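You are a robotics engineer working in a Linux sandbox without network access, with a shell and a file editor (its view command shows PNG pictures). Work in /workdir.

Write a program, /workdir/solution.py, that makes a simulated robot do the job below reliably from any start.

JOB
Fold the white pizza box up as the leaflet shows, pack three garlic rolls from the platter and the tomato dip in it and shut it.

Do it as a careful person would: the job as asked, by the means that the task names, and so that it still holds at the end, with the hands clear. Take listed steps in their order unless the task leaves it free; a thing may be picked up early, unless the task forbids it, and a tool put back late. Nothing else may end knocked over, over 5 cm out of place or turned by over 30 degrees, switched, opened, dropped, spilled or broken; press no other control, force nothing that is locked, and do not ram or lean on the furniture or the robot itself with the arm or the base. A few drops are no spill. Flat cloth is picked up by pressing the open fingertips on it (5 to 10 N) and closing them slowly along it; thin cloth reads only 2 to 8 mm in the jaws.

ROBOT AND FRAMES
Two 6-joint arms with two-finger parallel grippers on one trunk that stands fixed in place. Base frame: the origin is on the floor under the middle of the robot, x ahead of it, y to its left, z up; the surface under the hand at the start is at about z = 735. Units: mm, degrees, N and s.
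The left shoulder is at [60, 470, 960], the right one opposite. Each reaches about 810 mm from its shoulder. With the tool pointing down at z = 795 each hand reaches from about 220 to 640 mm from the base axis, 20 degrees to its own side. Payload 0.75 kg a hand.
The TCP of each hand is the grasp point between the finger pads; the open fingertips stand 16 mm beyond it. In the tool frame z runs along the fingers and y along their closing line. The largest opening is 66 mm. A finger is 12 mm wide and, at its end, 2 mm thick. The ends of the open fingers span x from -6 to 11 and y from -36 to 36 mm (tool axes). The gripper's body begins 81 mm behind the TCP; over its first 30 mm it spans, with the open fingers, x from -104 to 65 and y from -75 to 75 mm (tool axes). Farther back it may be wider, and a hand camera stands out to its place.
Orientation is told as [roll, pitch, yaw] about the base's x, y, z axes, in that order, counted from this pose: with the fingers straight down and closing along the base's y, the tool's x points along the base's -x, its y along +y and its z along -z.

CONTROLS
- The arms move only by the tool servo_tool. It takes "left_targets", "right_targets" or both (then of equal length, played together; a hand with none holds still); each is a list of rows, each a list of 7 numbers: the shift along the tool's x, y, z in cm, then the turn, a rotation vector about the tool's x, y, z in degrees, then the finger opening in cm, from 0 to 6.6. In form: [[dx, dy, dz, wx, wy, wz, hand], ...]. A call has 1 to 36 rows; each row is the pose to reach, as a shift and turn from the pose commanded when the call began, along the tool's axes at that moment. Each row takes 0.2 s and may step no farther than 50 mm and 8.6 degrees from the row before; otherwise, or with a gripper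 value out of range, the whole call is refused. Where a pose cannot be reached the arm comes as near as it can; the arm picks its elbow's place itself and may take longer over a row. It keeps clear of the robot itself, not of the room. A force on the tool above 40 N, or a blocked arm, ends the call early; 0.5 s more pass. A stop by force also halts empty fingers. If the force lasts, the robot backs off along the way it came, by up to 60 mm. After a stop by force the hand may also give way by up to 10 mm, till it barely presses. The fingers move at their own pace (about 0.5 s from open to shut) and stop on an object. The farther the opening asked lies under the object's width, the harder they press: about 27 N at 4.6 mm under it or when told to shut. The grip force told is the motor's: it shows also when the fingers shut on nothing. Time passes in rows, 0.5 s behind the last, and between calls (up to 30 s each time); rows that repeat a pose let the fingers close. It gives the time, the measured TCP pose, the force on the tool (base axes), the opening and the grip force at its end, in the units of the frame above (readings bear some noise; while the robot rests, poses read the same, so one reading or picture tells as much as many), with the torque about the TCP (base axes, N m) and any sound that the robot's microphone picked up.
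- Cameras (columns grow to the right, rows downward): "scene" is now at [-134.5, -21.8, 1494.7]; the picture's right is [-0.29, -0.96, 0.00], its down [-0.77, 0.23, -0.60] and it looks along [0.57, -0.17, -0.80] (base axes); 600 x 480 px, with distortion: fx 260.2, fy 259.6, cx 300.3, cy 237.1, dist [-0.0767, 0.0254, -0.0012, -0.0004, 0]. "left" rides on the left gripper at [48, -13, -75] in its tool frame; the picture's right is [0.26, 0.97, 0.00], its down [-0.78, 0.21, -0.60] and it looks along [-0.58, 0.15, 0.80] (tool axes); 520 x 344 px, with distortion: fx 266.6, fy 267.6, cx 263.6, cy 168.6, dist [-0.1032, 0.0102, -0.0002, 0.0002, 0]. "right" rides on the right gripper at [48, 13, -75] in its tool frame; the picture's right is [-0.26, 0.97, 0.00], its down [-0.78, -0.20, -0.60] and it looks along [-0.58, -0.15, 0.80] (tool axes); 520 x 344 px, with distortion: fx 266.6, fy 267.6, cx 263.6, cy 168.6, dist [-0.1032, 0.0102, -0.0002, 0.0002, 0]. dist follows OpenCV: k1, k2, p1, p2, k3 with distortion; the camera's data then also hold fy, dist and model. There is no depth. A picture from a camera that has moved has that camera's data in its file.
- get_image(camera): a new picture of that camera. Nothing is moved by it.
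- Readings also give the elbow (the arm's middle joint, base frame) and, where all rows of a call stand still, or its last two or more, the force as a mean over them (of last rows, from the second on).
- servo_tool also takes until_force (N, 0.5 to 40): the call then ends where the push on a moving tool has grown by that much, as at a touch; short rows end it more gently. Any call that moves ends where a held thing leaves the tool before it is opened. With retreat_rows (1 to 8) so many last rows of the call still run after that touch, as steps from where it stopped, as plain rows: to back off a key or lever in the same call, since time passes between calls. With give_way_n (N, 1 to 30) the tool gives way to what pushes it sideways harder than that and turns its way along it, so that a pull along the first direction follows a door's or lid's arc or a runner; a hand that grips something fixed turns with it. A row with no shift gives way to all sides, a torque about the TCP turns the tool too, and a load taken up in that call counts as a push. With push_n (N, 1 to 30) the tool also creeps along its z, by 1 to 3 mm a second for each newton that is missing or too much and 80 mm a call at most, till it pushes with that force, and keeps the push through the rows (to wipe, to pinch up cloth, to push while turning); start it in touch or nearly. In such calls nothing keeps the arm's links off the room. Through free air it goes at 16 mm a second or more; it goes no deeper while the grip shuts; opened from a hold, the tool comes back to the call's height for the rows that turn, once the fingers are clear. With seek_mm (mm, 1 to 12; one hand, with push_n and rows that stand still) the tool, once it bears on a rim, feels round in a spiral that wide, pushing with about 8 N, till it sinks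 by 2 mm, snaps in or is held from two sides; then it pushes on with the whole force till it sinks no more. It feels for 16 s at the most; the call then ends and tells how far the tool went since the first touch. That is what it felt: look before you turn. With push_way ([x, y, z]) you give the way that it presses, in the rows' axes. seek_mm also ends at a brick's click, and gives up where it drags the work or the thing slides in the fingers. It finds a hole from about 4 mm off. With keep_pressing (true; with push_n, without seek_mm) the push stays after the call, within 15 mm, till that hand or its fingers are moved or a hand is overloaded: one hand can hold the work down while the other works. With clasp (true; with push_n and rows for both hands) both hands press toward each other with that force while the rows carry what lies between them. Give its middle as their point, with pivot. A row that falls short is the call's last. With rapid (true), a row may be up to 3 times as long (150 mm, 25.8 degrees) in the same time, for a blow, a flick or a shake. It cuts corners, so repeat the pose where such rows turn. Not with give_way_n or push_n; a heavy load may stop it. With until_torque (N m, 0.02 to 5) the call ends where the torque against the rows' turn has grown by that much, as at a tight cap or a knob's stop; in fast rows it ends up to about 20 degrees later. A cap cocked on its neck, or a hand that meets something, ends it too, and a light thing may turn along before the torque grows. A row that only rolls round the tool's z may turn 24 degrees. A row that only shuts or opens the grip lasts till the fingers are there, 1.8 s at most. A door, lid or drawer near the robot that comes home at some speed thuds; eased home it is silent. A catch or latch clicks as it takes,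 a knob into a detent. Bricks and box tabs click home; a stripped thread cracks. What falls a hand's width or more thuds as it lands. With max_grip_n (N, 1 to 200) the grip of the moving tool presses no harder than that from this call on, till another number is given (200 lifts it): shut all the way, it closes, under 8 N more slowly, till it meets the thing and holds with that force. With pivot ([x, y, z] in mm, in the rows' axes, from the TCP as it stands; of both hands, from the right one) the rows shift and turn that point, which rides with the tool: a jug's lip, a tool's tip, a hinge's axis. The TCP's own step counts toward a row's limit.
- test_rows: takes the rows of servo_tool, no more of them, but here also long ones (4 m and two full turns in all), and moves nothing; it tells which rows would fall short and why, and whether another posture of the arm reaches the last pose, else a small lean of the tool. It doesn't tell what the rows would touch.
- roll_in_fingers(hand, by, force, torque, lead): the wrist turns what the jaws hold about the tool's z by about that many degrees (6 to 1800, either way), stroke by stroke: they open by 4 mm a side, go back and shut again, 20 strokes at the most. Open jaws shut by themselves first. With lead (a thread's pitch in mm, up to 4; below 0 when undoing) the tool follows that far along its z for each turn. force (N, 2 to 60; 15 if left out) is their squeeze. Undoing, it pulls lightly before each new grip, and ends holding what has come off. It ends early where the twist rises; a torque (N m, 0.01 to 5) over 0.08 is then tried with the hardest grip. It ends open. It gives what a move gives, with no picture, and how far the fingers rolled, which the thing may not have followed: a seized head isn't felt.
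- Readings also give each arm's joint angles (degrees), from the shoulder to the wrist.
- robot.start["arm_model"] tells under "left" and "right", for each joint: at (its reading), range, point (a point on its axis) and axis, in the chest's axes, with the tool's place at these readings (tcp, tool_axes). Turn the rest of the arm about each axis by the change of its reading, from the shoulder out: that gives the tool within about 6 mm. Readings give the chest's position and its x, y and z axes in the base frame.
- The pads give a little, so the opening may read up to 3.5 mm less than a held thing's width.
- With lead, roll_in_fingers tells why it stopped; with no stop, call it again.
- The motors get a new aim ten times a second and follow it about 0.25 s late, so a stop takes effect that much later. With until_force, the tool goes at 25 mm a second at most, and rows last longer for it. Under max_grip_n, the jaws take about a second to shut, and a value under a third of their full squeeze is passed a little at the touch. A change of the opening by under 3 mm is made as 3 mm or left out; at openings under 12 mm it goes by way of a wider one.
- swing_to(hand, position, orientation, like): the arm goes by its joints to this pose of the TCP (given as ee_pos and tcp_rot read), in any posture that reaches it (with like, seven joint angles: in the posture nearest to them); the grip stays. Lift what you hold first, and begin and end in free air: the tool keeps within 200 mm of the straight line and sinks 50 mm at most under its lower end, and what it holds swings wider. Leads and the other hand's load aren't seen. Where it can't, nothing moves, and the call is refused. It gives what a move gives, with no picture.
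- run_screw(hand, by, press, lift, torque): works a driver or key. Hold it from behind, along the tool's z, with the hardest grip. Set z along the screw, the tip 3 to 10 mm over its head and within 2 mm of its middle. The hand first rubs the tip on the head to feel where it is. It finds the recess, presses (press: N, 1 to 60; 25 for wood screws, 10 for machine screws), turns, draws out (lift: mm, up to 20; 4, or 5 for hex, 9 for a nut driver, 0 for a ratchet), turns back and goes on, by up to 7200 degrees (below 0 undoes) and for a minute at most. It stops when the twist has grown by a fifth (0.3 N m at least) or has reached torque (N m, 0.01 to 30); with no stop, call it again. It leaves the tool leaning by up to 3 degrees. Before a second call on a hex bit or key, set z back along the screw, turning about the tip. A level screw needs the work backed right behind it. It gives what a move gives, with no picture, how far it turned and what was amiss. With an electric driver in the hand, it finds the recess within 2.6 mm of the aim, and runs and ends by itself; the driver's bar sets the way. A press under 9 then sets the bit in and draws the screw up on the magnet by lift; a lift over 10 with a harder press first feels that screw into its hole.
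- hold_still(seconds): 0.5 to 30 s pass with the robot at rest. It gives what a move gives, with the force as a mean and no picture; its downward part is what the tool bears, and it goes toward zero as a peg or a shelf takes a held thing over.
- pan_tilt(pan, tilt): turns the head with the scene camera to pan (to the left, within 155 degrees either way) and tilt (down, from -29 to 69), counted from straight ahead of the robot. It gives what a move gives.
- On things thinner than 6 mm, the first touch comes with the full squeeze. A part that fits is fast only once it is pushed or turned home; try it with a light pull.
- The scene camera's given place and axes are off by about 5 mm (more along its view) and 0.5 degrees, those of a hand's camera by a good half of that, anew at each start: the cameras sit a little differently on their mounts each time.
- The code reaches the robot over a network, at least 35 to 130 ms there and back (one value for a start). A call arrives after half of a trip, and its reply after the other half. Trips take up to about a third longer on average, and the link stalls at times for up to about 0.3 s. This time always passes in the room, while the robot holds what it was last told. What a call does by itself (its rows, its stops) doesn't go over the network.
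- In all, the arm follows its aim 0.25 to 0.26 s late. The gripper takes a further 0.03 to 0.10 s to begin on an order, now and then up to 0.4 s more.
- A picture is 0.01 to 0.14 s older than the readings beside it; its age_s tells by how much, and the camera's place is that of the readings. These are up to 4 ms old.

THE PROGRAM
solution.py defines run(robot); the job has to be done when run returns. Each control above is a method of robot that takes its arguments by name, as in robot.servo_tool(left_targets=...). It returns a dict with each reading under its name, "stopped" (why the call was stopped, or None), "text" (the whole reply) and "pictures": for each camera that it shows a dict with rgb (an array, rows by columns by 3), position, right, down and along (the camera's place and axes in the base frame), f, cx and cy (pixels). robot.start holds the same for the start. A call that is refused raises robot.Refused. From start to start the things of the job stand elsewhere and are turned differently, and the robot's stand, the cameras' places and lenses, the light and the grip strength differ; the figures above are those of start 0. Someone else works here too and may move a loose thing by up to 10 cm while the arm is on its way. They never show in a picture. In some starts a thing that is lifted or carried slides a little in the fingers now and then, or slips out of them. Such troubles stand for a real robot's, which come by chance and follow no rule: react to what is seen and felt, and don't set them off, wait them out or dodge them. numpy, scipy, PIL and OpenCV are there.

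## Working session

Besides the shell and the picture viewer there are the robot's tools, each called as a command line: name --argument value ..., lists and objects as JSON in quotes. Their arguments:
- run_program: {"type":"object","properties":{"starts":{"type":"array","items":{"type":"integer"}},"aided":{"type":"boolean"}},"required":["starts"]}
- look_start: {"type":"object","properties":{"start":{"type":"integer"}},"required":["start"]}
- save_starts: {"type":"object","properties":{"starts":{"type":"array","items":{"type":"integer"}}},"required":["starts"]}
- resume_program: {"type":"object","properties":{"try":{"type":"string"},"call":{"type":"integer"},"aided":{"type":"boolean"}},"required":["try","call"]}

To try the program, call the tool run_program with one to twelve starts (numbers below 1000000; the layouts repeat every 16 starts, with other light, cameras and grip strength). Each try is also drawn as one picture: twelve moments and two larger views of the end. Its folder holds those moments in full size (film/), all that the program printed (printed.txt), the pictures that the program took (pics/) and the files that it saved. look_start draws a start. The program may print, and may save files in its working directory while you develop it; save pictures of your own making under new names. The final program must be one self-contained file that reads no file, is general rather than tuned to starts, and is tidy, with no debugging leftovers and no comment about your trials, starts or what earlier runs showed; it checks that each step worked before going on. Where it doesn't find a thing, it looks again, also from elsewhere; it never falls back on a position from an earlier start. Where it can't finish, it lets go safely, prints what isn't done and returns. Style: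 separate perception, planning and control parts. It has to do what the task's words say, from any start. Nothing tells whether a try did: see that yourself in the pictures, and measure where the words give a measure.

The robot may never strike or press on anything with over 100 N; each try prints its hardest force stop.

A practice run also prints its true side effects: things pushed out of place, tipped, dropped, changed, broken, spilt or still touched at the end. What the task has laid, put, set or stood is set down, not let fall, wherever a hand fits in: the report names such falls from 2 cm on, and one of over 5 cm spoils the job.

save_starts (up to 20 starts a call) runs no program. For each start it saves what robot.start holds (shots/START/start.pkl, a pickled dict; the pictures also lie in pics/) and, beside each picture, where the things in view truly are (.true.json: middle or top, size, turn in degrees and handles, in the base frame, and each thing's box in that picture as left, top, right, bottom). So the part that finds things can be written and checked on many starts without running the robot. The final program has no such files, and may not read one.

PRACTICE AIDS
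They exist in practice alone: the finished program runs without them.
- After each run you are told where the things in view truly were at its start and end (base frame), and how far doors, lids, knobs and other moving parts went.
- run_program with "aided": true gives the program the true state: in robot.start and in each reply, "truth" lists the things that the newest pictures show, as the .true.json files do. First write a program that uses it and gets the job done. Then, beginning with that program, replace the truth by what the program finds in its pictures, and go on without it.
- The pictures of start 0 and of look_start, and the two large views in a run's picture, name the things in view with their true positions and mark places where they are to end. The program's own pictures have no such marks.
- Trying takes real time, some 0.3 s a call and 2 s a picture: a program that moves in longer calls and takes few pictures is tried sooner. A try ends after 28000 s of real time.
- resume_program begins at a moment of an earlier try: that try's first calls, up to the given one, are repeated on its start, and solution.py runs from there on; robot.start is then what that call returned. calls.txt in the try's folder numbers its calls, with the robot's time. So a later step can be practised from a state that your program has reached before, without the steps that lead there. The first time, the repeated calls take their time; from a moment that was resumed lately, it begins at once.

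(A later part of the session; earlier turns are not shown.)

```bash
cd /workdir && ls && wc -l src/*.py
```

```text
dev
mk.sh
old
pics
runs
shots
solution.py
src
start0
tmp
   85 src/a_geom.py
   99 src/b_model.py
  351 src/c_vision.py
   70 src/c_wares.py
  128 src/e_track.py
  276 src/f_plan.py
  225 src/g_arm.py
  705 src/h_job.py
 1939 total
```

```bash
cd /workdir && cat src/c_wares.py && cat tmp/p51.py | head -50
```

```text
# ----------------------------------------------------------------------------------------------
# Perception: the food
# ----------------------------------------------------------------------------------------------

PLATTER = 12.0


class Food:
    """A kind of round food: the mix of red, green and blue that sets it off, and the height and radius of what shows."""

    def __init__(self, name, mix, height, radius, contrast):
        self.name, self.mix, self.height, self.radius, self.contrast = name, np.float32(mix), height, radius, contrast


ROLL = Food("garlic roll", (0.3, 0.7, -1), 14.0, 23.0, 0.085)
DIP = Food("tomato dip", (1, -1.5, 0.5), 26.0, 18.0, 0.16)
UPTURNED = Food("tomato dip", (-0.6, 0, 1), 20.0, 18.0, 0.25)
LID_RADIUS = 19.0


def find_food(view, food, centre, reach, ground=PLATTER, step=2.0):
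    """Where such food stands within `reach` of `centre`, if it stands `ground` above the table; the clearest first."""
    margin = food.radius + 14
    line = np.arange(-reach - margin, reach + margin + 0.1, step)
    grid = np.stack(np.meshgrid(centre[0] + line, centre[1] + line, [TABLE + ground + food.height], indexing="ij"), -1)[:, :, 0]
    pixels = view.project(grid)
    image = cv2.GaussianBlur(view.rgb, (0, 0), 0.7)
    everything = image[::4, ::4].reshape(-1, 3)
    bright = everything[everything.mean(1) > np.percentile(everything.mean(1), 55)]
    wood = np.percentile(bright @ food.mix / bright.mean(1), 25 if food is UPTURNED else 75)
    colours = sample(image, pixels) / np.median(bright.mean(1))
    tint = colours @ food.mix
    span = np.arange(-int(margin / step), int(margin / step) + 1) * step
    radius, sector = np.hypot(span, span[:, None]), (np.arctan2(span, span[:, None]) * 4 / np.pi).round() % 8

    def mean(values, mask):
        return cv2.filter2D(values, -1, (mask / mask.sum()).astype(np.float32))

    disc = mean(tint, radius < food.radius)
    ring = np.sort([mean(tint, (np.abs(radius - food.radius - 6.5) < 3.5) & (sector == k)) for k in range(8)], axis=0)
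    weakest = np.min([mean(tint, (radius < food.radius - 4) & (sector // 2 == k)) for k in range(4)], axis=0)
    score = (disc - ring.mean(0)) * view.holds(pixels, 4)
    good = (score == cv2.dilate(score, np.ones((15, 15)))) & (score > food.contrast) & (weakest - ring[5] > food.contrast / 3)
    good &= disc > (wood + 0.12) * mean(colours.mean(2), radius < food.radius)
    good &= np.abs(grid[..., :2] - centre[:2]).max(-1) <= reach
    return list(grid[good][np.argsort(-score[good])] - UP * food.height)


def ground_under(view, place):
    """Whether a piece of food stands on the dark platter or on the table: the height of that."""
    angles = np.arange(0, 360, 10)
    circle = np.c_[(*cos_sin(angles), 0 * angles)]
    near, far = (sample(view.rgb, view.project(place + circle * radius)).sum(1) for radius in (37, 90))
    return PLATTER if np.percentile(near, 60) < 0.75 * np.percentile(far, 75) else 0.0


def find_lid(view, facing):
    """The middle of the dip's red lid, which faces that way, from its place and size in a picture; or None."""
    image = cv2.GaussianBlur(view.rgb, (0, 0), 0.7)
    red = (image @ DIP.mix > 0.45 * image.mean(2) + 8).astype(np.uint8)
    outline = max(cv2.findContours(red, cv2.RETR_EXTERNAL, cv2.CHAIN_APPROX_NONE)[0], key=len, default=[])
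    if len(outline) < 60:
        return None
    rays = view.rays(outline)
    rim = rays / -(rays @ facing)[:, None]
    middle = (rim.max(0) + rim.min(0)) / 2
    radii = np.linalg.norm(rim - middle, axis=1)
    return view.camera()[0] + middle * LID_RADIUS / radii.mean() if radii.std() < 0.08 * radii.mean() else None
exec(open('tmp/p1.py').read().split("sub(G,")[0])
W='/workdir/src/c_wares.py'
sub(W,'''DIP = Food("tomato dip", (1, -1.5, 0.5), 26.0, 18.0, 0.16)
''','''DIP = Food("tomato dip", (1, -1.5, 0.5), 26.0, 18.0, 0.16)
UPTURNED = Food("tomato dip", (-0.6, 0, 1), 20.0, 18.0, 0.25)
LID_RADIUS = 19.0
''')
sub(W,'''bright @ food.mix / bright.mean(1), 75)''','''bright @ food.mix / bright.mean(1), 25 if food is UPTURNED else 75)''')
open(W,'a').write('''

def find_lid(view, facing):
    """The middle of the dip's red lid, which faces that way, from its place and size in a picture; or None."""
    image = cv2.GaussianBlur(view.rgb, (0, 0), 0.7)
    red = (image @ DIP.mix > 0.45 * image.mean(2) + 8).astype(np.uint8)
    outline = max(cv2.findContours(red, cv2.RETR_EXTERNAL, cv2.CHAIN_APPROX_NONE)[0], key=len, default=[])
    if len(outline) < 60:
        return None
    rays = view.rays(outline)
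    rim = rays / -(rays @ facing)[:, None]
    middle = (rim.max(0) + rim.min(0)) / 2
    radii = np.linalg.norm(rim - middle, axis=1)
    return view.camera()[0] + middle * LID_RADIUS / radii.mean() if radii.std() < 0.08 * radii.mean() else None
''')
sub(F,'''GRASP_HEIGHT = 6.0
''','''GRASP_HEIGHT = 6.0
MEETING = vec(430, -40, TABLE + 230)
''')
sub(F,'''def over_slot(box''','''def handing_over(place):
    """The right hand holds the upturned dip, which it took at `place`, out to the left hand, lid first."""
    swung = turn(EX * 90)
    return Pose.at_tip(MEETING + swung @ UP * GRASP_HEIGHT, swung @ tool(0, pitch_for(place)), 0)


def taking_over(lid, gap, opening):
    """The left hand with that dip between its fingers, which close across those of the right hand."""
    return Pose.at_tip(lid + EY * (GRASP_HEIGHT - DIP.height + gap), turn(-EX * 90) @ tool(-90, 8), opening)


def over_slot(box''')
sub(F,'''"""The right hand with a piece of food over its place in the box."""''','''"""A hand with a piece of food over its place in the box."""''')
s=open(H).read()
a=s.index('    def put(self, slot, pitch):'); b=s.index('\n\n# ------',a)
s=s[:a]+'''    def turn_over(self, place):
        """Pass the upturned dip from the right hand to the left, which so gets it upright. Gives whether it has it."""
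        left, right, lid = self.left, self.right, MEETING
        held = handing_over(place)
        if not self.move(right, [right.goal.but(UP * 110), held], swing=6, hold=1, carrying=True):
            return False
        self.note("held out", arm=right)
        for gap in (90, 50):
```

```bash
cd /workdir && cat src/h_job.py
```

```text
# ----------------------------------------------------------------------------------------------
# Control: the hands' skills
# ----------------------------------------------------------------------------------------------

class Failed(Exception):
    """A step could not be done."""


class Hands:
    """What all steps share: moving, holding down, looking, and bringing the box to a bench."""

    def __init__(self, robot, start):
        self.motion = Motion(robot, start)
        self.left, self.right = (self.motion.arms[name] for name in HANDS)
        self.tracker = Tracker(robot, self.motion.arms)
        self.play, self.move, self.insist, self.settle = self.motion.play, self.motion.move, self.motion.insist, self.motion.settle

    @property
    def box(self):
        return self.tracker.box

    def note(self, *words, **more):
        pass

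    def rise(self, arm, height, opening=None):
        pose = arm.goal
        eased = [pose.but(force=pose.force / 2), pose.but(force=(0, 0, 0))] * bool(pose.force.any())
        self.insist(arm, [*eased, pose.but(UP * 8, force=(0, 0, 0)), pose.but(UP * height, opening, (0, 0, 0))], step=25)
        self.tracker.expect(None, 4 * len(eased), len(eased))

    def park(self, arm):
        self.insist(arm, [PARKED[arm.name]])

    def press_down(self, arm, pose, force, way=UP):
        """Hold the work down at `pose`, coming from above or from another `way`."""
        self.move(arm, [pose.but(way * 90), pose.but(way * 20)], max_grip_n=200)
        for attempt in range(3):
            if attempt:
                self.insist(arm, [pose.but(way * 20)], hold=1)
            arm.anchor()
            self.move(arm, [pose, pose.but(force=-UP * force / 2)], step=10, hold=1)
            self.move(arm, [arm.pose.but(opening=pose.opening, force=-UP * force)])
            if arm.force[2] > force / 2:
                break
        self.tracker.expect(None, 3, 1)
        self.note("hold", arm=arm)

    def inspect(self, arm, pose, creases=None, reach=0, otherwise=None):
        self.insist(arm, [pose], hold=1, swing=8)
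        seen = self.tracker.look(arm.name, creases, reach, otherwise)
        self.note("inspect")
        return seen

    def locate(self, y=20.0, creases=None, heading=0.0, pitch=-15.0, otherwise=None, reach=27):
        """Look down on the box with the left hand's camera; failing that from elsewhere, and after a search of the table."""
        for attempt, (turned, height) in enumerate(((0, 150), (-30, 190), (0, 170), (-45, 210))):
            box = self.box
            if attempt == 2:
                self.park(self.left)
                self.tracker.find()
                self.note("find")
                box = self.box
            pose = watching(box.world((0, y, 0)), box.yaw + heading + turned, height, pitch)
            if self.inspect(self.left, pose, creases, reach + 15 * attempt, otherwise):
                return
            self.tracker.expect(None, 10, 3)
        raise Failed("the box is not seen where and as it should be")

    def survey(self, start):
        """Find the blank, and learn each arm's errors from two views of it."""
        for name in HANDS:
            self.tracker.see_fingers(name, start["pictures"][name])
        self.tracker.expect(Box(*TRAY_BENCH[:2], 22))
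        if not self.tracker.find(168, start["pictures"]["scene"]):
            self.play(**{name: [PARKED[name]] for name in HANDS})
            if not self.tracker.find(224):
                raise Failed("the blank was not found")
        self.note("scene")
        for heading, height in ((-50, 190), (-5, 130)):
            if not self.inspect(self.left, watching(self.box.world((0, 70, 0)), self.box.yaw / 2 + heading, height), reach=64):
                self.tracker.expect(None, 10, 3)
                self.locate(70, heading=heading - self.box.yaw / 2)
        self.park(self.left)
        for heading, height in ((20, 170), (65, 110)):
            pose = watching(self.box.world((0, -220, 0)), heading, height, 5)
            if not self.inspect(self.right, pose, reach=72) and self.tracker.find():
                self.inspect(self.right, pose, reach=72)

    def slide(self, bench):
        """Slide the flat blank over the table, one hand pressed on its floor and one on its lid."""
        arms, goal = (self.left, self.right), Box(*bench)

        def hands(at, height=0.0):
            return on_floor(at, height), on_lid(at, height)

        def together(*stages, **options):
            return self.play(**{name: list(poses) for name, poses in zip(HANDS, zip(*stages))}, **options)

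        def dragging(at):
            ways = [b.place - a.place for a, b in zip(hands(self.box), hands(goal))]
            return [pose.but(force=6 * way / max(np.linalg.norm(way), 10) - UP * 16) for pose, way in zip(hands(at), ways)]

        for _ in range(5):
            if is_at(self.box, bench, 10):
                break
            together([pose.but(opening=WIDE) for pose in hands(self.box, 100)], hold=1)
            seen = [self.tracker.look(name, reach=36) for name in HANDS]
            self.note("over blank")
            if not any(seen):
                self.park(self.right)
                self.tracker.expect(None, 40, 10)
                self.locate(40, heading=-40)
                continue
            at = aim = self.box
            together(hands(at, 20))
            for arm in arms:
                arm.anchor()
            together(hands(at), [pose.but(force=-UP * 16) for pose in hands(at)], step=10, hold=1)
            spots = [at.local(arm.pose.tip()) for arm in arms]
            for _ in range(4):
                last, aim = aim, Box(aim.x + goal.x - at.x, aim.y + goal.y - at.y, aim.yaw + goal.yaw - at.yaw)
                count = max(a.steps_to(b, 7, 2.5) for a, b in zip(hands(last), hands(aim)))
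                went = together(*(dragging(each) for each in [last, *between(last, aim, count)]), hold=1)
                at = box_under(spots, [arm.pose.tip() for arm in arms])
                self.note("dragged %.0f %.0f %.0f" % (at.x, at.y, at.yaw))
                self.note("dragged", arm=self.right)
                if not went or is_at(at, bench, 6) or max(np.linalg.norm(arm.force) for arm in arms) > 34:
                    break
            stands = [arm.pose.but(opening=40) for arm in arms]
            together(stands, [pose.but(UP * 100) for pose in stands])
            self.tracker.expect(at, 12, 6)
            self.park(self.right)
            self.locate(40, heading=-40)
        self.park(self.right)
        if not is_at(self.box, bench, 30):
            raise Failed("the blank could not be slid within reach")

    def carry(self, bench):
        """Take the tray by its near side wall and draw it to a bench."""
        arm = self.left
        for _ in range(4):
            self.locate(-20, pitch=-10)
            box = self.box
            if is_at(box, bench, 16):
                return
            goal = Box(*bench, box.angles)
            self.move(arm, [astride_side(box, 46, 110), astride_side(box, 46, 50)], swing=8)
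            self.settle(arm, astride_side(box, 46, 42), 2.0, 1)
            self.move(arm, [astride_side(box, opening) for opening in (46, 20, 0)], step=14, hold=3, max_grip_n=200)
            self.note("pinch")
            way = [box, *between(box, goal, astride_side(box, 0).steps_to(astride_side(goal, 0), 16, 4))]
            if not self.move(arm, [astride_side(at, 0, 6) for at in way] + [astride_side(goal, 0, -2)], hold=1, carrying=True):
                goal = min(way, key=lambda at: np.linalg.norm(astride_side(at, 0).place - arm.pose.place))
            self.note("carried")
            self.insist(arm, [astride_side(goal, *row) for row in ((20, 0), (46, 0), (46, 50), (WIDE, 110))], step=20)
            self.tracker.expect(goal, 8, 3)
        raise Failed("the box could not be brought within reach")

    def let_go(self):
        for arm in (self.left, self.right):
            self.move(arm, [arm.goal.but(opening=WIDE, force=(0, 0, 0))], hold=2)
            self.rise(arm, max(TABLE + 200 - arm.goal.tip()[2], 10))


class Folder(Hands):
    """The folds. A crease springs back by a good third, so each is bent well past where it is to stay."""

    def stroke(self, name):
        """Bend a crease further with one hand: one fingertip holds the parent down, the other takes the free edge.
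        Gives whether the edge stayed in the grip."""
        arm, angle = self.left, self.box.angles[name]
        crease = Crease(self.box, name)
        reach = crease.length * cos_sin(angle)[0] + CARD / 2 * cos_sin(angle)[1]
        inset = 6.0 if name == "inner" else min(WIDE - reach - 5, 12)
        wide = min(WIDE, reach + inset + 9)
        level = -np.degrees(CARD / wide) if angle < 12 else 0.0
        low, closing = crease.length * cos_sin(angle)[1] + 12, angle > 24 and "wing" not in name
        self.move(arm, [crease.pose(inset, level, wide, low + 4)], step=15)
        self.settle(arm, crease.pose(inset, level, wide, low), 2.0, 1)
        arm.anchor()
        press = 23.0
        self.move(arm, [crease.pose(inset, level, wide, height, -UP * force)
                        for height, force in ((16, 0), (6, 0), (0, 0), (0, 7), (0, press))], step=8, hold=1)
        self.note("down", crease, inset)
        crease.stand_at(arm.pose.tip(crease.inner), inset)

        def hold(lean, opening, squeeze=0.0, pull=2.0, share=1.0):
            force = -UP * press * share - crease.out * pull
            least = crease.upright_at(inset, lean) - 2 if closing and squeeze else 0
            return crease.pose(inset, lean, opening, 0, force).but(opening=max(opening - squeeze, least))

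        def pressing(poses, **options):
            nonlocal press
            went = self.move(arm, poses, **options)
            press = float(np.clip(press + 0.7 * (27 - np.linalg.norm(arm.force)), 14, 32)) if went else 20.0
            return went

        def lift(leans, swing):
            for lean in leans:
                went = pressing([hold(lean, arm.reading.opening, 14)], swing=swing)
                self.note("lean %d p%d" % (lean, press), crease, inset)
                if not went or arm.grip < 3.5:
                    break
            return lean

        pressing([hold(level, reach + inset, 14, 0)], hold=4, max_grip_n=9 if angle < 3 else 13)
        self.note("squeeze", crease, inset)
        if name == "inner":
            pressing([hold(level + 2, arm.reading.opening, 14)], swing=1, hold=1, max_grip_n=12)
            lean = lift(np.linspace(0, 36 - angle, 4)[1:], 1.8)
        elif angle < 3:
            pressing([hold(level + 2, arm.reading.opening, 14)], swing=1, hold=1, max_grip_n=15)
            lean = lift((12, 20, 28), 1.5)
        else:
            lean = lift((18, 36, 52), 3)
        held, reached, shut = arm.grip >= 3.5, angle + lean + 3, crease.upright_at(inset, lean)
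        if closing and not self.motion.stopped and arm.reading.opening > shut + 3:
            pressing([hold(lean, opening) for opening in np.linspace(arm.reading.opening, shut, 8)[1:]], hold=2)
            self.note("close", crease, inset)
            reached = 97 if arm.reading.opening < shut + 6 else reached
        easing = zip(np.linspace(arm.reading.opening, WIDE, 7), np.linspace(0.8, 0.4, 7))
        self.insist(arm, [hold(lean, opening, pull=0, share=share) for opening, share in easing], step=20)
        self.insist(arm, [hold(0, WIDE, pull=0, share=0.3), crease.pose(inset, 0, WIDE, 25), crease.pose(inset, 0, WIDE, 70)], step=20)
        self.tracker.expect(self.box.but({name: max(angle, set_after(reached))}), 8, 2)
        return held

    def keep_near(self, within):
        """Strokes make the box creep: bring it back to its bench where it has strayed."""
        locked = self.box.angles["front"] > 80
        if not is_at(self.box, LID_BENCH if locked else TRAY_BENCH, within):
            self.rise(self.left, 50)
            self.carry(LID_BENCH) if locked else self.slide(TRAY_BENCH)

    def ease_up(self, name, goal):
        """Work a flat panel up, stroke by stroke, till it stays at `goal` or more."""
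        held = True
        for _ in range(8):
            if self.box.angles[name] >= max(goal, 0 if held else 11):
                self.rise(self.left, 40)
                return
            self.keep_near(40)
            crease = Crease(self.box, name)
            if np.linalg.norm(self.left.goal.tip() - crease.pose(6, 0, WIDE, 70).tip()) > 25:
                self.move(self.left, [crease.pose(6, 0, WIDE, 110), crease.pose(6, 0, WIDE, 60)], hold=1, swing=8)
                self.tracker.look("left")
                self.note("hover " + name)
            held = self.stroke(name)
            seen = self.tracker.look("left", {name: 12}, 20)
            self.note("set")
            if not seen:
                self.rise(self.left, 50)
                self.locate(0.7 * PANELS[name].hinge[1], {name: 15}, -50, -5)
        raise Failed(f"the {name} would not bend")

    def press_over(self, name):
        """Push a side wall or a wing that has been eased up right over, so that it springs back to upright."""
        arm, box = self.left, self.box
        start, side = box.angles[name], "side" in name
        first = outside_of(box, name, start, gap=14 if side else 11)
        self.insist(arm, [arm.goal.but(UP * max(TABLE + 115 - arm.goal.tip()[2], 0)), first.but(UP * (TABLE + 115 - first.tip()[2])),
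                          first.but(UP * 25)], swing=8, hold=1)
        self.settle(arm, first, 2.0, 1)
        if np.linalg.norm(first.tip() - arm.pose.tip()) > 14:
            self.rise(arm, 60)
            return
        self.move(arm, [outside_of(box, name, angle, 5) for angle in np.linspace(start, 140, 15)], step=8, swing=4)
        self.note("push")
        stages = ((152, 15), (161, 21), (164, 24)) if side else ((152, 6), (161, 8), (165, 10), (168, 10), (171, 11))
        for angle, force in stages:
            self.move(arm, [outside_of(box, name, angle, force)], step=6, hold=1)
            self.note("press")
            if np.linalg.norm(arm.force) > (28 if side else 12):
                break
        self.move(arm, [arm.goal] * (1 if side else 8))
        back = [outside_of(box, name, angle, force * (1.0 if side else 0.4))
                for angle, force in ((154, 12), (145, 6), (130, 3), (115, 2), (100, 1), (88, 0))]
        clear = outside_of(box, name, 88, gap=6)
        self.insist(arm, [*back, clear, clear.but(UP * 70)], step=12)
        ears = {ear: -42 for ear, panel in PANELS.items() if panel.parent == name}
        self.tracker.expect(box.but({name: 89 if side else 98, **ears}), 4, 1.5)

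    def stand_up(self, names, eased, upright, hold_at, view):
        """Fold two side walls or two wings upright."""
        ears = {ear: 12 for ear, panel in PANELS.items() if panel.parent in names}
        for attempt in range(4):
            for name in names:
                if self.box.angles[name] < eased - 4:
                    self.ease_up(name, eased)
< truncated lines 291-423 >
...=2, max_grip_n=200)
            self.rise(arm, 110, WIDE)
            if shut:
                self.press_down(arm, on_front_wall(self.box), 28)
                self.rise(arm, 70, WIDE)
            if self.motion.clicks >= heard + 2:
                break
            self.tracker.expect(self.box.but({"front": 52, "top": 52, "inner": 58}), 2, 1)
            self.locate(80, {name: 6 for name in creases}, -20, -25, home, reach=0)
        else:
            raise Failed("the tabs of the inner wall did not click in")
        self.rise(self.right, 110)
        self.park(self.right)
        self.tracker.expect(self.box.but({**home, **{name: 90 for name in PANELS if "side" in name or "front ear" in name}}), 3, 1)

    def raise_back(self):
        """Lift the lid by its flap, get under it, and push it up till the back wall stands; it sinks back part way."""
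        arm = self.right
        for _ in range(3):
            self.press_down(self.left, on_front_wall(self.box), 22)
            if self.box.angles["back"] < 11:
                self.lift_lid()
            box, away = self.box, -self.box.axes[:, 1]

            def under(back, lid, lean, gap, force=0.0):
                return behind_lid(box, back, lid, 141, lean, gap, force, WIDE)

            first = under(12, 0, 52, 14)
            self.move(arm, [first.but(away * 50 + UP * 110), first.but(away * 50 + UP * 10), first])
            self.note("under", arm=arm)
            self.move(arm, [under(*row, 1.5) for row in ((20, 4, 52, 10), (35, 8, 53, 6), (50, 9, 55, 2), (62, 10, 58, 0),
                                                        (75, 10, 61, 0), (88, 11, 64, 0), (90, 17, 64, 0))], step=14, hold=8)
            self.note("up", arm=arm)
            down = [under(*row) for row in ((75, 10, 61, 0), (60, 9, 58, 0), (45, 5, 55, 6), (34, 0, 52, 14))]
            self.insist(arm, [*down, down[-1].but(away * 80 + UP * 20)], step=22)
            self.rise(self.left, 90, WIDE)
            self.tracker.expect(box.but({"back": 37, "flap": box.angles["flap"] - 7}), 4, 2)
            self.park(arm)
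            self.locate(-90, {"back": 14, "flap": 8}, -40, -5)
            if self.box.angles["back"] > 24:
                return
        raise Failed("the back wall would not rise")

    def lift_lid(self):
        arm = self.right
        self.move(arm, [astride_flap(self.box, 0, 46, height) for height in (120, 50)], hold=1)
        self.tracker.look("right")
        self.note("over flap", arm=arm)
        box = self.box
        self.settle(arm, astride_flap(box, 0, 46, 38), 2.0, 1)
        self.move(arm, [astride_flap(box, 0, opening) for opening in (46, 20, 0)], step=14, hold=3, max_grip_n=12)
        self.note("pinch", arm=arm)
        if self.move(arm, [astride_flap(box, raised, 0) for raised in np.linspace(0, 60, 16)], hold=3, carrying=True):
            self.note("lifted", arm=arm)
            self.move(arm, [astride_flap(box, raised, 0) for raised in np.linspace(54, 19, 8)], carrying=True)
        held = arm.goal
        self.insist(arm, [held.but(opening=30), held.but(opening=46), held.but(-held.axes[:, 2] * 50, 46)], max_grip_n=200)
        self.note("let", arm=arm)

    def lower_lid(self):
        """Push the lid over till its wings are in, and leave it to the left hand."""
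        left, right, box = self.left, self.right, self.box
        ahead = box.axes[:, 1]
        self.press_down(left, on_front_wall(box), 22)
        approach, over, low = lowering_path(box)
        self.move(right, approach, max_grip_n=200)
        self.note("behind", arm=right)
        self.move(right, over, step=12, hold=1)
        self.note("over", arm=right)
        held = left.goal.but(force=(0, 0, 0))
        self.insist(left, [held.but(force=-UP * 8), held, held.but(ahead * 40 + UP * 12), held.but(ahead * 90 + UP * 60, WIDE)], step=20)
        self.move(right, [low], step=8, hold=1)
        self.note("low", arm=right)
        flap = box.angles["flap"]
        above = astride_flap_crease(box, 29, flap, gap=6)
        self.move(left, [above.but(UP * 70 + ahead * 30), above.but(UP * 30)])
        self.settle(left, above.but(UP * 20), 1.5, 1)
        self.move(left, [above, astride_flap_crease(box, 24, flap, gap=4)], step=8, hold=1)
        self.note("astride")

    def tuck_flap(self):
        """With the right hand as a stop behind the box, fold the flap in behind the front wall and press the lid flush."""
        left, right, box = self.left, self.right, self.box
        ahead, stop = box.axes[:, 1], behind_back_wall(box)
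        self.move(right, [right.goal.but(UP * 12 - ahead * 10, force=(0, 0, 0)), stop.but(UP * 35 - ahead * 20), stop.but(-ahead * 12)], step=14)
        self.settle(right, stop, 1.0, 1)
        self.note("stop", arm=right)
        self.move(left, [astride_flap_crease(box, 24, flap, push=max(flap - 50, 0) / 20)
                         for flap in np.linspace(box.angles["flap"], 113, 13)[1:]], step=6, swing=4, hold=1, max_grip_n=200)
        self.note("flap")
        for ajar in (18, 12):
            self.move(left, [astride_flap_crease(box, ajar, 113, push=3)], step=6, hold=1)
            self.note("tuck")
        rear = left.goal.tip(-1)
        self.move(left, [Pose.at_tip(rear, leaning(box, lean), opening, -1, -UP * 2) for lean, opening in ((16, 54), (6, 58))], step=6, swing=4)
        self.note("open")
        self.move(left, [on_shut_lid(box, 16, 2), on_shut_lid(box, 8, 3)], step=6, swing=4, until_force=14)
        self.note("press")
        if not self.motion.stopped:
            self.move(left, [on_shut_lid(box, 0, 8)], step=4, hold=10)
        self.note("press")
        self.rise(left, 100, WIDE)
        self.insist(right, [stop.but(UP * 20 - ahead * 30), stop.but(UP * 130 - ahead * 90)], step=20)
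        self.park(right)

    def shut(self):
        for _ in range(3):
            self.lower_lid()
            self.tuck_flap()
            self.tracker.expect(self.box.but({"back": 89, "lid": 91, "flap": 89}), 4, 2)
            self.locate(0, {"lid": 5, "back": 3}, -40, -10, {"lid": 58, "flap": 55})
            if self.box.angles["back"] + self.box.angles["lid"] > 174:
                return
        raise Failed("the lid would not stay shut")


class Packer(Folder):
    """The packing."""

    def inventory(self):
        """From above the box: the food in it, in its frame, and the food elsewhere within reach."""
        arm = self.right
        self.insist(arm, [over_slot(self.box, (20, 0, 150), 14, 150, WIDE)], hold=1, swing=8, max_grip_n=200)
        if not self.tracker.look("right", reach=18):
            self.park(arm)
            self.carry(PACK_BENCH)
            self.park(self.left)
        self.note("over box", arm=arm)
        view, box = self.tracker.view("scene"), self.box
        inside = {food: [box.local(place) for place in find_food(view, food, box.world((0, 0, 0)), 66, CARD)] for food in (ROLL, DIP)}
        return inside, {food: self.loose(view, food, vec(500, -250), 330) for food in (ROLL, DIP, UPTURNED)}

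    def loose(self, view, food, centre, reach):
        """The food of a kind that a view shows outside the box and within the right arm's reach."""
        def outside(place):
            x, y, _ = self.box.local(place)
            return (abs(x) > 95 or not -150 < y < 95) and 200 < np.linalg.norm((place - SHOULDER["right"])[:2]) < 760 and place[0] > 215
        return [place for place in find_food(view, food, centre, reach) if outside(place)]

    def sweep(self, food):
        """Search the table with the right hand's camera."""
        for x, y in ((420, -250), (600, -250), (580, -430), (380, -430), (560, -60)):
            point = vec(x, y, TABLE)
            way = point - SHOULDER["right"]
            self.insist(self.right, [watching(point, np.degrees(np.arctan2(way[1], way[0])), 230, -10)], hold=1, swing=8)
            found = self.loose(self.tracker.view("right"), food, point, 180)
            if found:
                return found
        return []

    def pick(self, food, place):
        """Close in on a piece of food, picture by picture, and take it gently. Gives where it stood, or None."""
        arm = self.right
        self.move(arm, [over_food(place, 170, WIDE)], swing=8)
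        height = 110
        for _ in range(5):
            self.move(arm, [over_food(place, height, WIDE)], hold=1)
            view = self.tracker.view("right")
            found = self.loose(view, food, place, 130)
            if not found:
                if height == 110:
                    return None
                height = 110
                continue
            nearest = min(found, key=lambda other: np.linalg.norm(other - place))
            ground = ground_under(view, nearest)
            pixel = view.project(nearest + UP * food.height)
            nearest = view.at_height(pixel, TABLE + ground + food.height)[0] - UP * food.height
            moved, place = np.linalg.norm(nearest - place), nearest
            self.note("food %s moved %.0f" % (place.round(), moved), arm=arm)
            if height < 110 and moved < 14:
                break
            height = 45 if moved < 40 else 110
        else:
            return None
        self.settle(arm, over_food(place, 30, WIDE), 1.5, 2)
        self.move(arm, [over_food(place, 0, WIDE)], step=10, hold=1)
        self.move(arm, [over_food(place, 0, 0)], hold=6, max_grip_n=6 if food is UPTURNED else 3)
        self.note("grip", arm=arm)
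        if 30 < arm.reading.opening < 54 and self.move(arm, [over_food(place, 72, 0)], step=18, carrying=True):
            return place
        self.insist(arm, [arm.goal.but(opening=WIDE)], hold=2)
        return None

    def turn_over(self, place):
        """Pass the upturned dip from the right hand to the left, which so gets it upright. Gives whether it has it."""
        left, right, lid = self.left, self.right, MEETING
        held = handing_over(place)
        if not self.move(right, [right.goal.but(UP * 110), held], swing=6, hold=1, carrying=True):
            return False
        self.note("held out", arm=right)
        for gap in (90, 50):
            self.move(left, [taking_over(lid, gap, WIDE)], hold=1)
            lid = find_lid(self.tracker.view("left"), EY)
            self.note("lid %s" % lid)
            if lid is None or np.linalg.norm(lid - MEETING) > 40:
                break
        else:
            self.settle(left, taking_over(lid, 32, WIDE), 1.5, 2)
            self.move(left, [taking_over(lid, 0, WIDE)], step=8, hold=1)
            self.move(left, [taking_over(lid, 0, 0)], hold=6, max_grip_n=6)
            self.note("taken")
            if 30 < left.reading.opening < 54:
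                self.insist(right, [held.but(opening=WIDE)] * 4 + [held.but(-EY * 90, WIDE), PARKED["right"]], step=20)
                return True
        self.insist(left, [left.goal.but(opening=WIDE)] * 4 + [left.goal.but(EY * 90, WIDE), PARKED["left"]], step=20)
        return False

    def put(self, arm, slot, pitch):
        """Set the food that a hand holds down in the box. Gives whether it stayed in the hand till there."""
        down = self.move(arm, [over_slot(self.box, slot, pitch, 76, 0)], step=22, hold=1, carrying=True) and arm.reading.opening > 25
        if down:
            seen = self.tracker.look(arm.name, reach=18) or self.tracker.look("scene", reach=18) or self.tracker.find()
            self.note("over slot", arm=arm)
            box = self.box
            if seen:
                self.settle(arm, over_slot(box, slot, pitch, 60, 0), 1.5, 2)
            down = self.move(arm, [over_slot(box, slot, pitch, -1, 0)], step=8, hold=1, carrying=True) and arm.reading.opening > 25
            self.note("down", arm=arm)
        released = arm.goal.but(UP, max(arm.reading.opening, 40) + 8)
        self.insist(arm, [released] * 3 + [released.but(UP * 60), released.but(UP * 100, WIDE)], step=15)
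        self.tracker.expect(None, 4, 2)
        return down

    def pack(self):
        """Pack piece by piece till all is seen in the box. A dip that has slipped may lie upside down, or on its side."""
        self.park(self.left)
        missed, on_its_side = [], False
        for _ in range(12):
            inside, outside = self.inventory()
            self.note("inside %s outside %s" % ([np.round(p[:2]).tolist() for f in inside for p in inside[f]], [len(outside[f]) for f in outside]))
            lacking = 3 - len(inside[ROLL])
            if lacking <= 0 and (inside[DIP] or on_its_side):
                self.park(self.right)
                return
            for food in (ROLL,) if lacking > 0 else (DIP, UPTURNED):
                places = [place for place in outside[food] if all(np.linalg.norm(place - other) > 20 for other in missed)] or self.sweep(food)
                if places:
                    break
            else:
                raise Failed(f"no further {food.name} was found")
            guess = max(places[:max(lacking, 1)], key=lambda place: place[0])
            place = self.pick(food, guess)
            x, y, heading = free_slot(inside[ROLL] + inside[DIP])
            if place is None:
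                missed.append(guess)
                self.rise(self.right, 90)
            elif food is UPTURNED and self.turn_over(place):
                self.put(self.left, (x, y, heading - 180), 22)
                self.park(self.left)
            else:
                pitch = pitch_for(place)
                on_its_side = self.put(self.right, (x, y, heading), max(pitch - 16, min(pitch + 8, 12))) and food is UPTURNED
        raise Failed("the food could not all be packed")


# ----------------------------------------------------------------------------------------------
# The job
# ----------------------------------------------------------------------------------------------

def steps_of(worker, start):
    return [("find the blank", lambda: worker.survey(start)),
            ("slide it within reach", lambda: worker.slide(TRAY_BENCH)),
            ("fold the sides up", worker.fold_sides),
            ("fold the ears in", worker.fold_ears),
            ("fold the front wall and lock the inner wall", worker.fold_front),
            ("crease the wings and the flap", lambda: (worker.carry(LID_BENCH), worker.fold_wings_and_flap())),
            ("raise the back wall and the lid", lambda: (worker.carry(SHUT_BENCH), worker.raise_back())),
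            ("pack the rolls and the dip", lambda: (worker.carry(PACK_BENCH), worker.pack())),
            ("shut the lid", lambda: (worker.carry(SHUT_BENCH), worker.shut()))]


def run(robot):
    worker = Packer(robot, robot.start)
    steps = steps_of(worker, robot.start)
    for index, (_, step) in enumerate(steps):
        try:
            step()
        except (Failed, robot.Refused) as problem:
            worker.let_go()
            print(f"Stopped: {problem}. Not done: {'; '.join(name for name, _ in steps[index:])}.")
            return
    print("The box is folded, packed and shut.")
```

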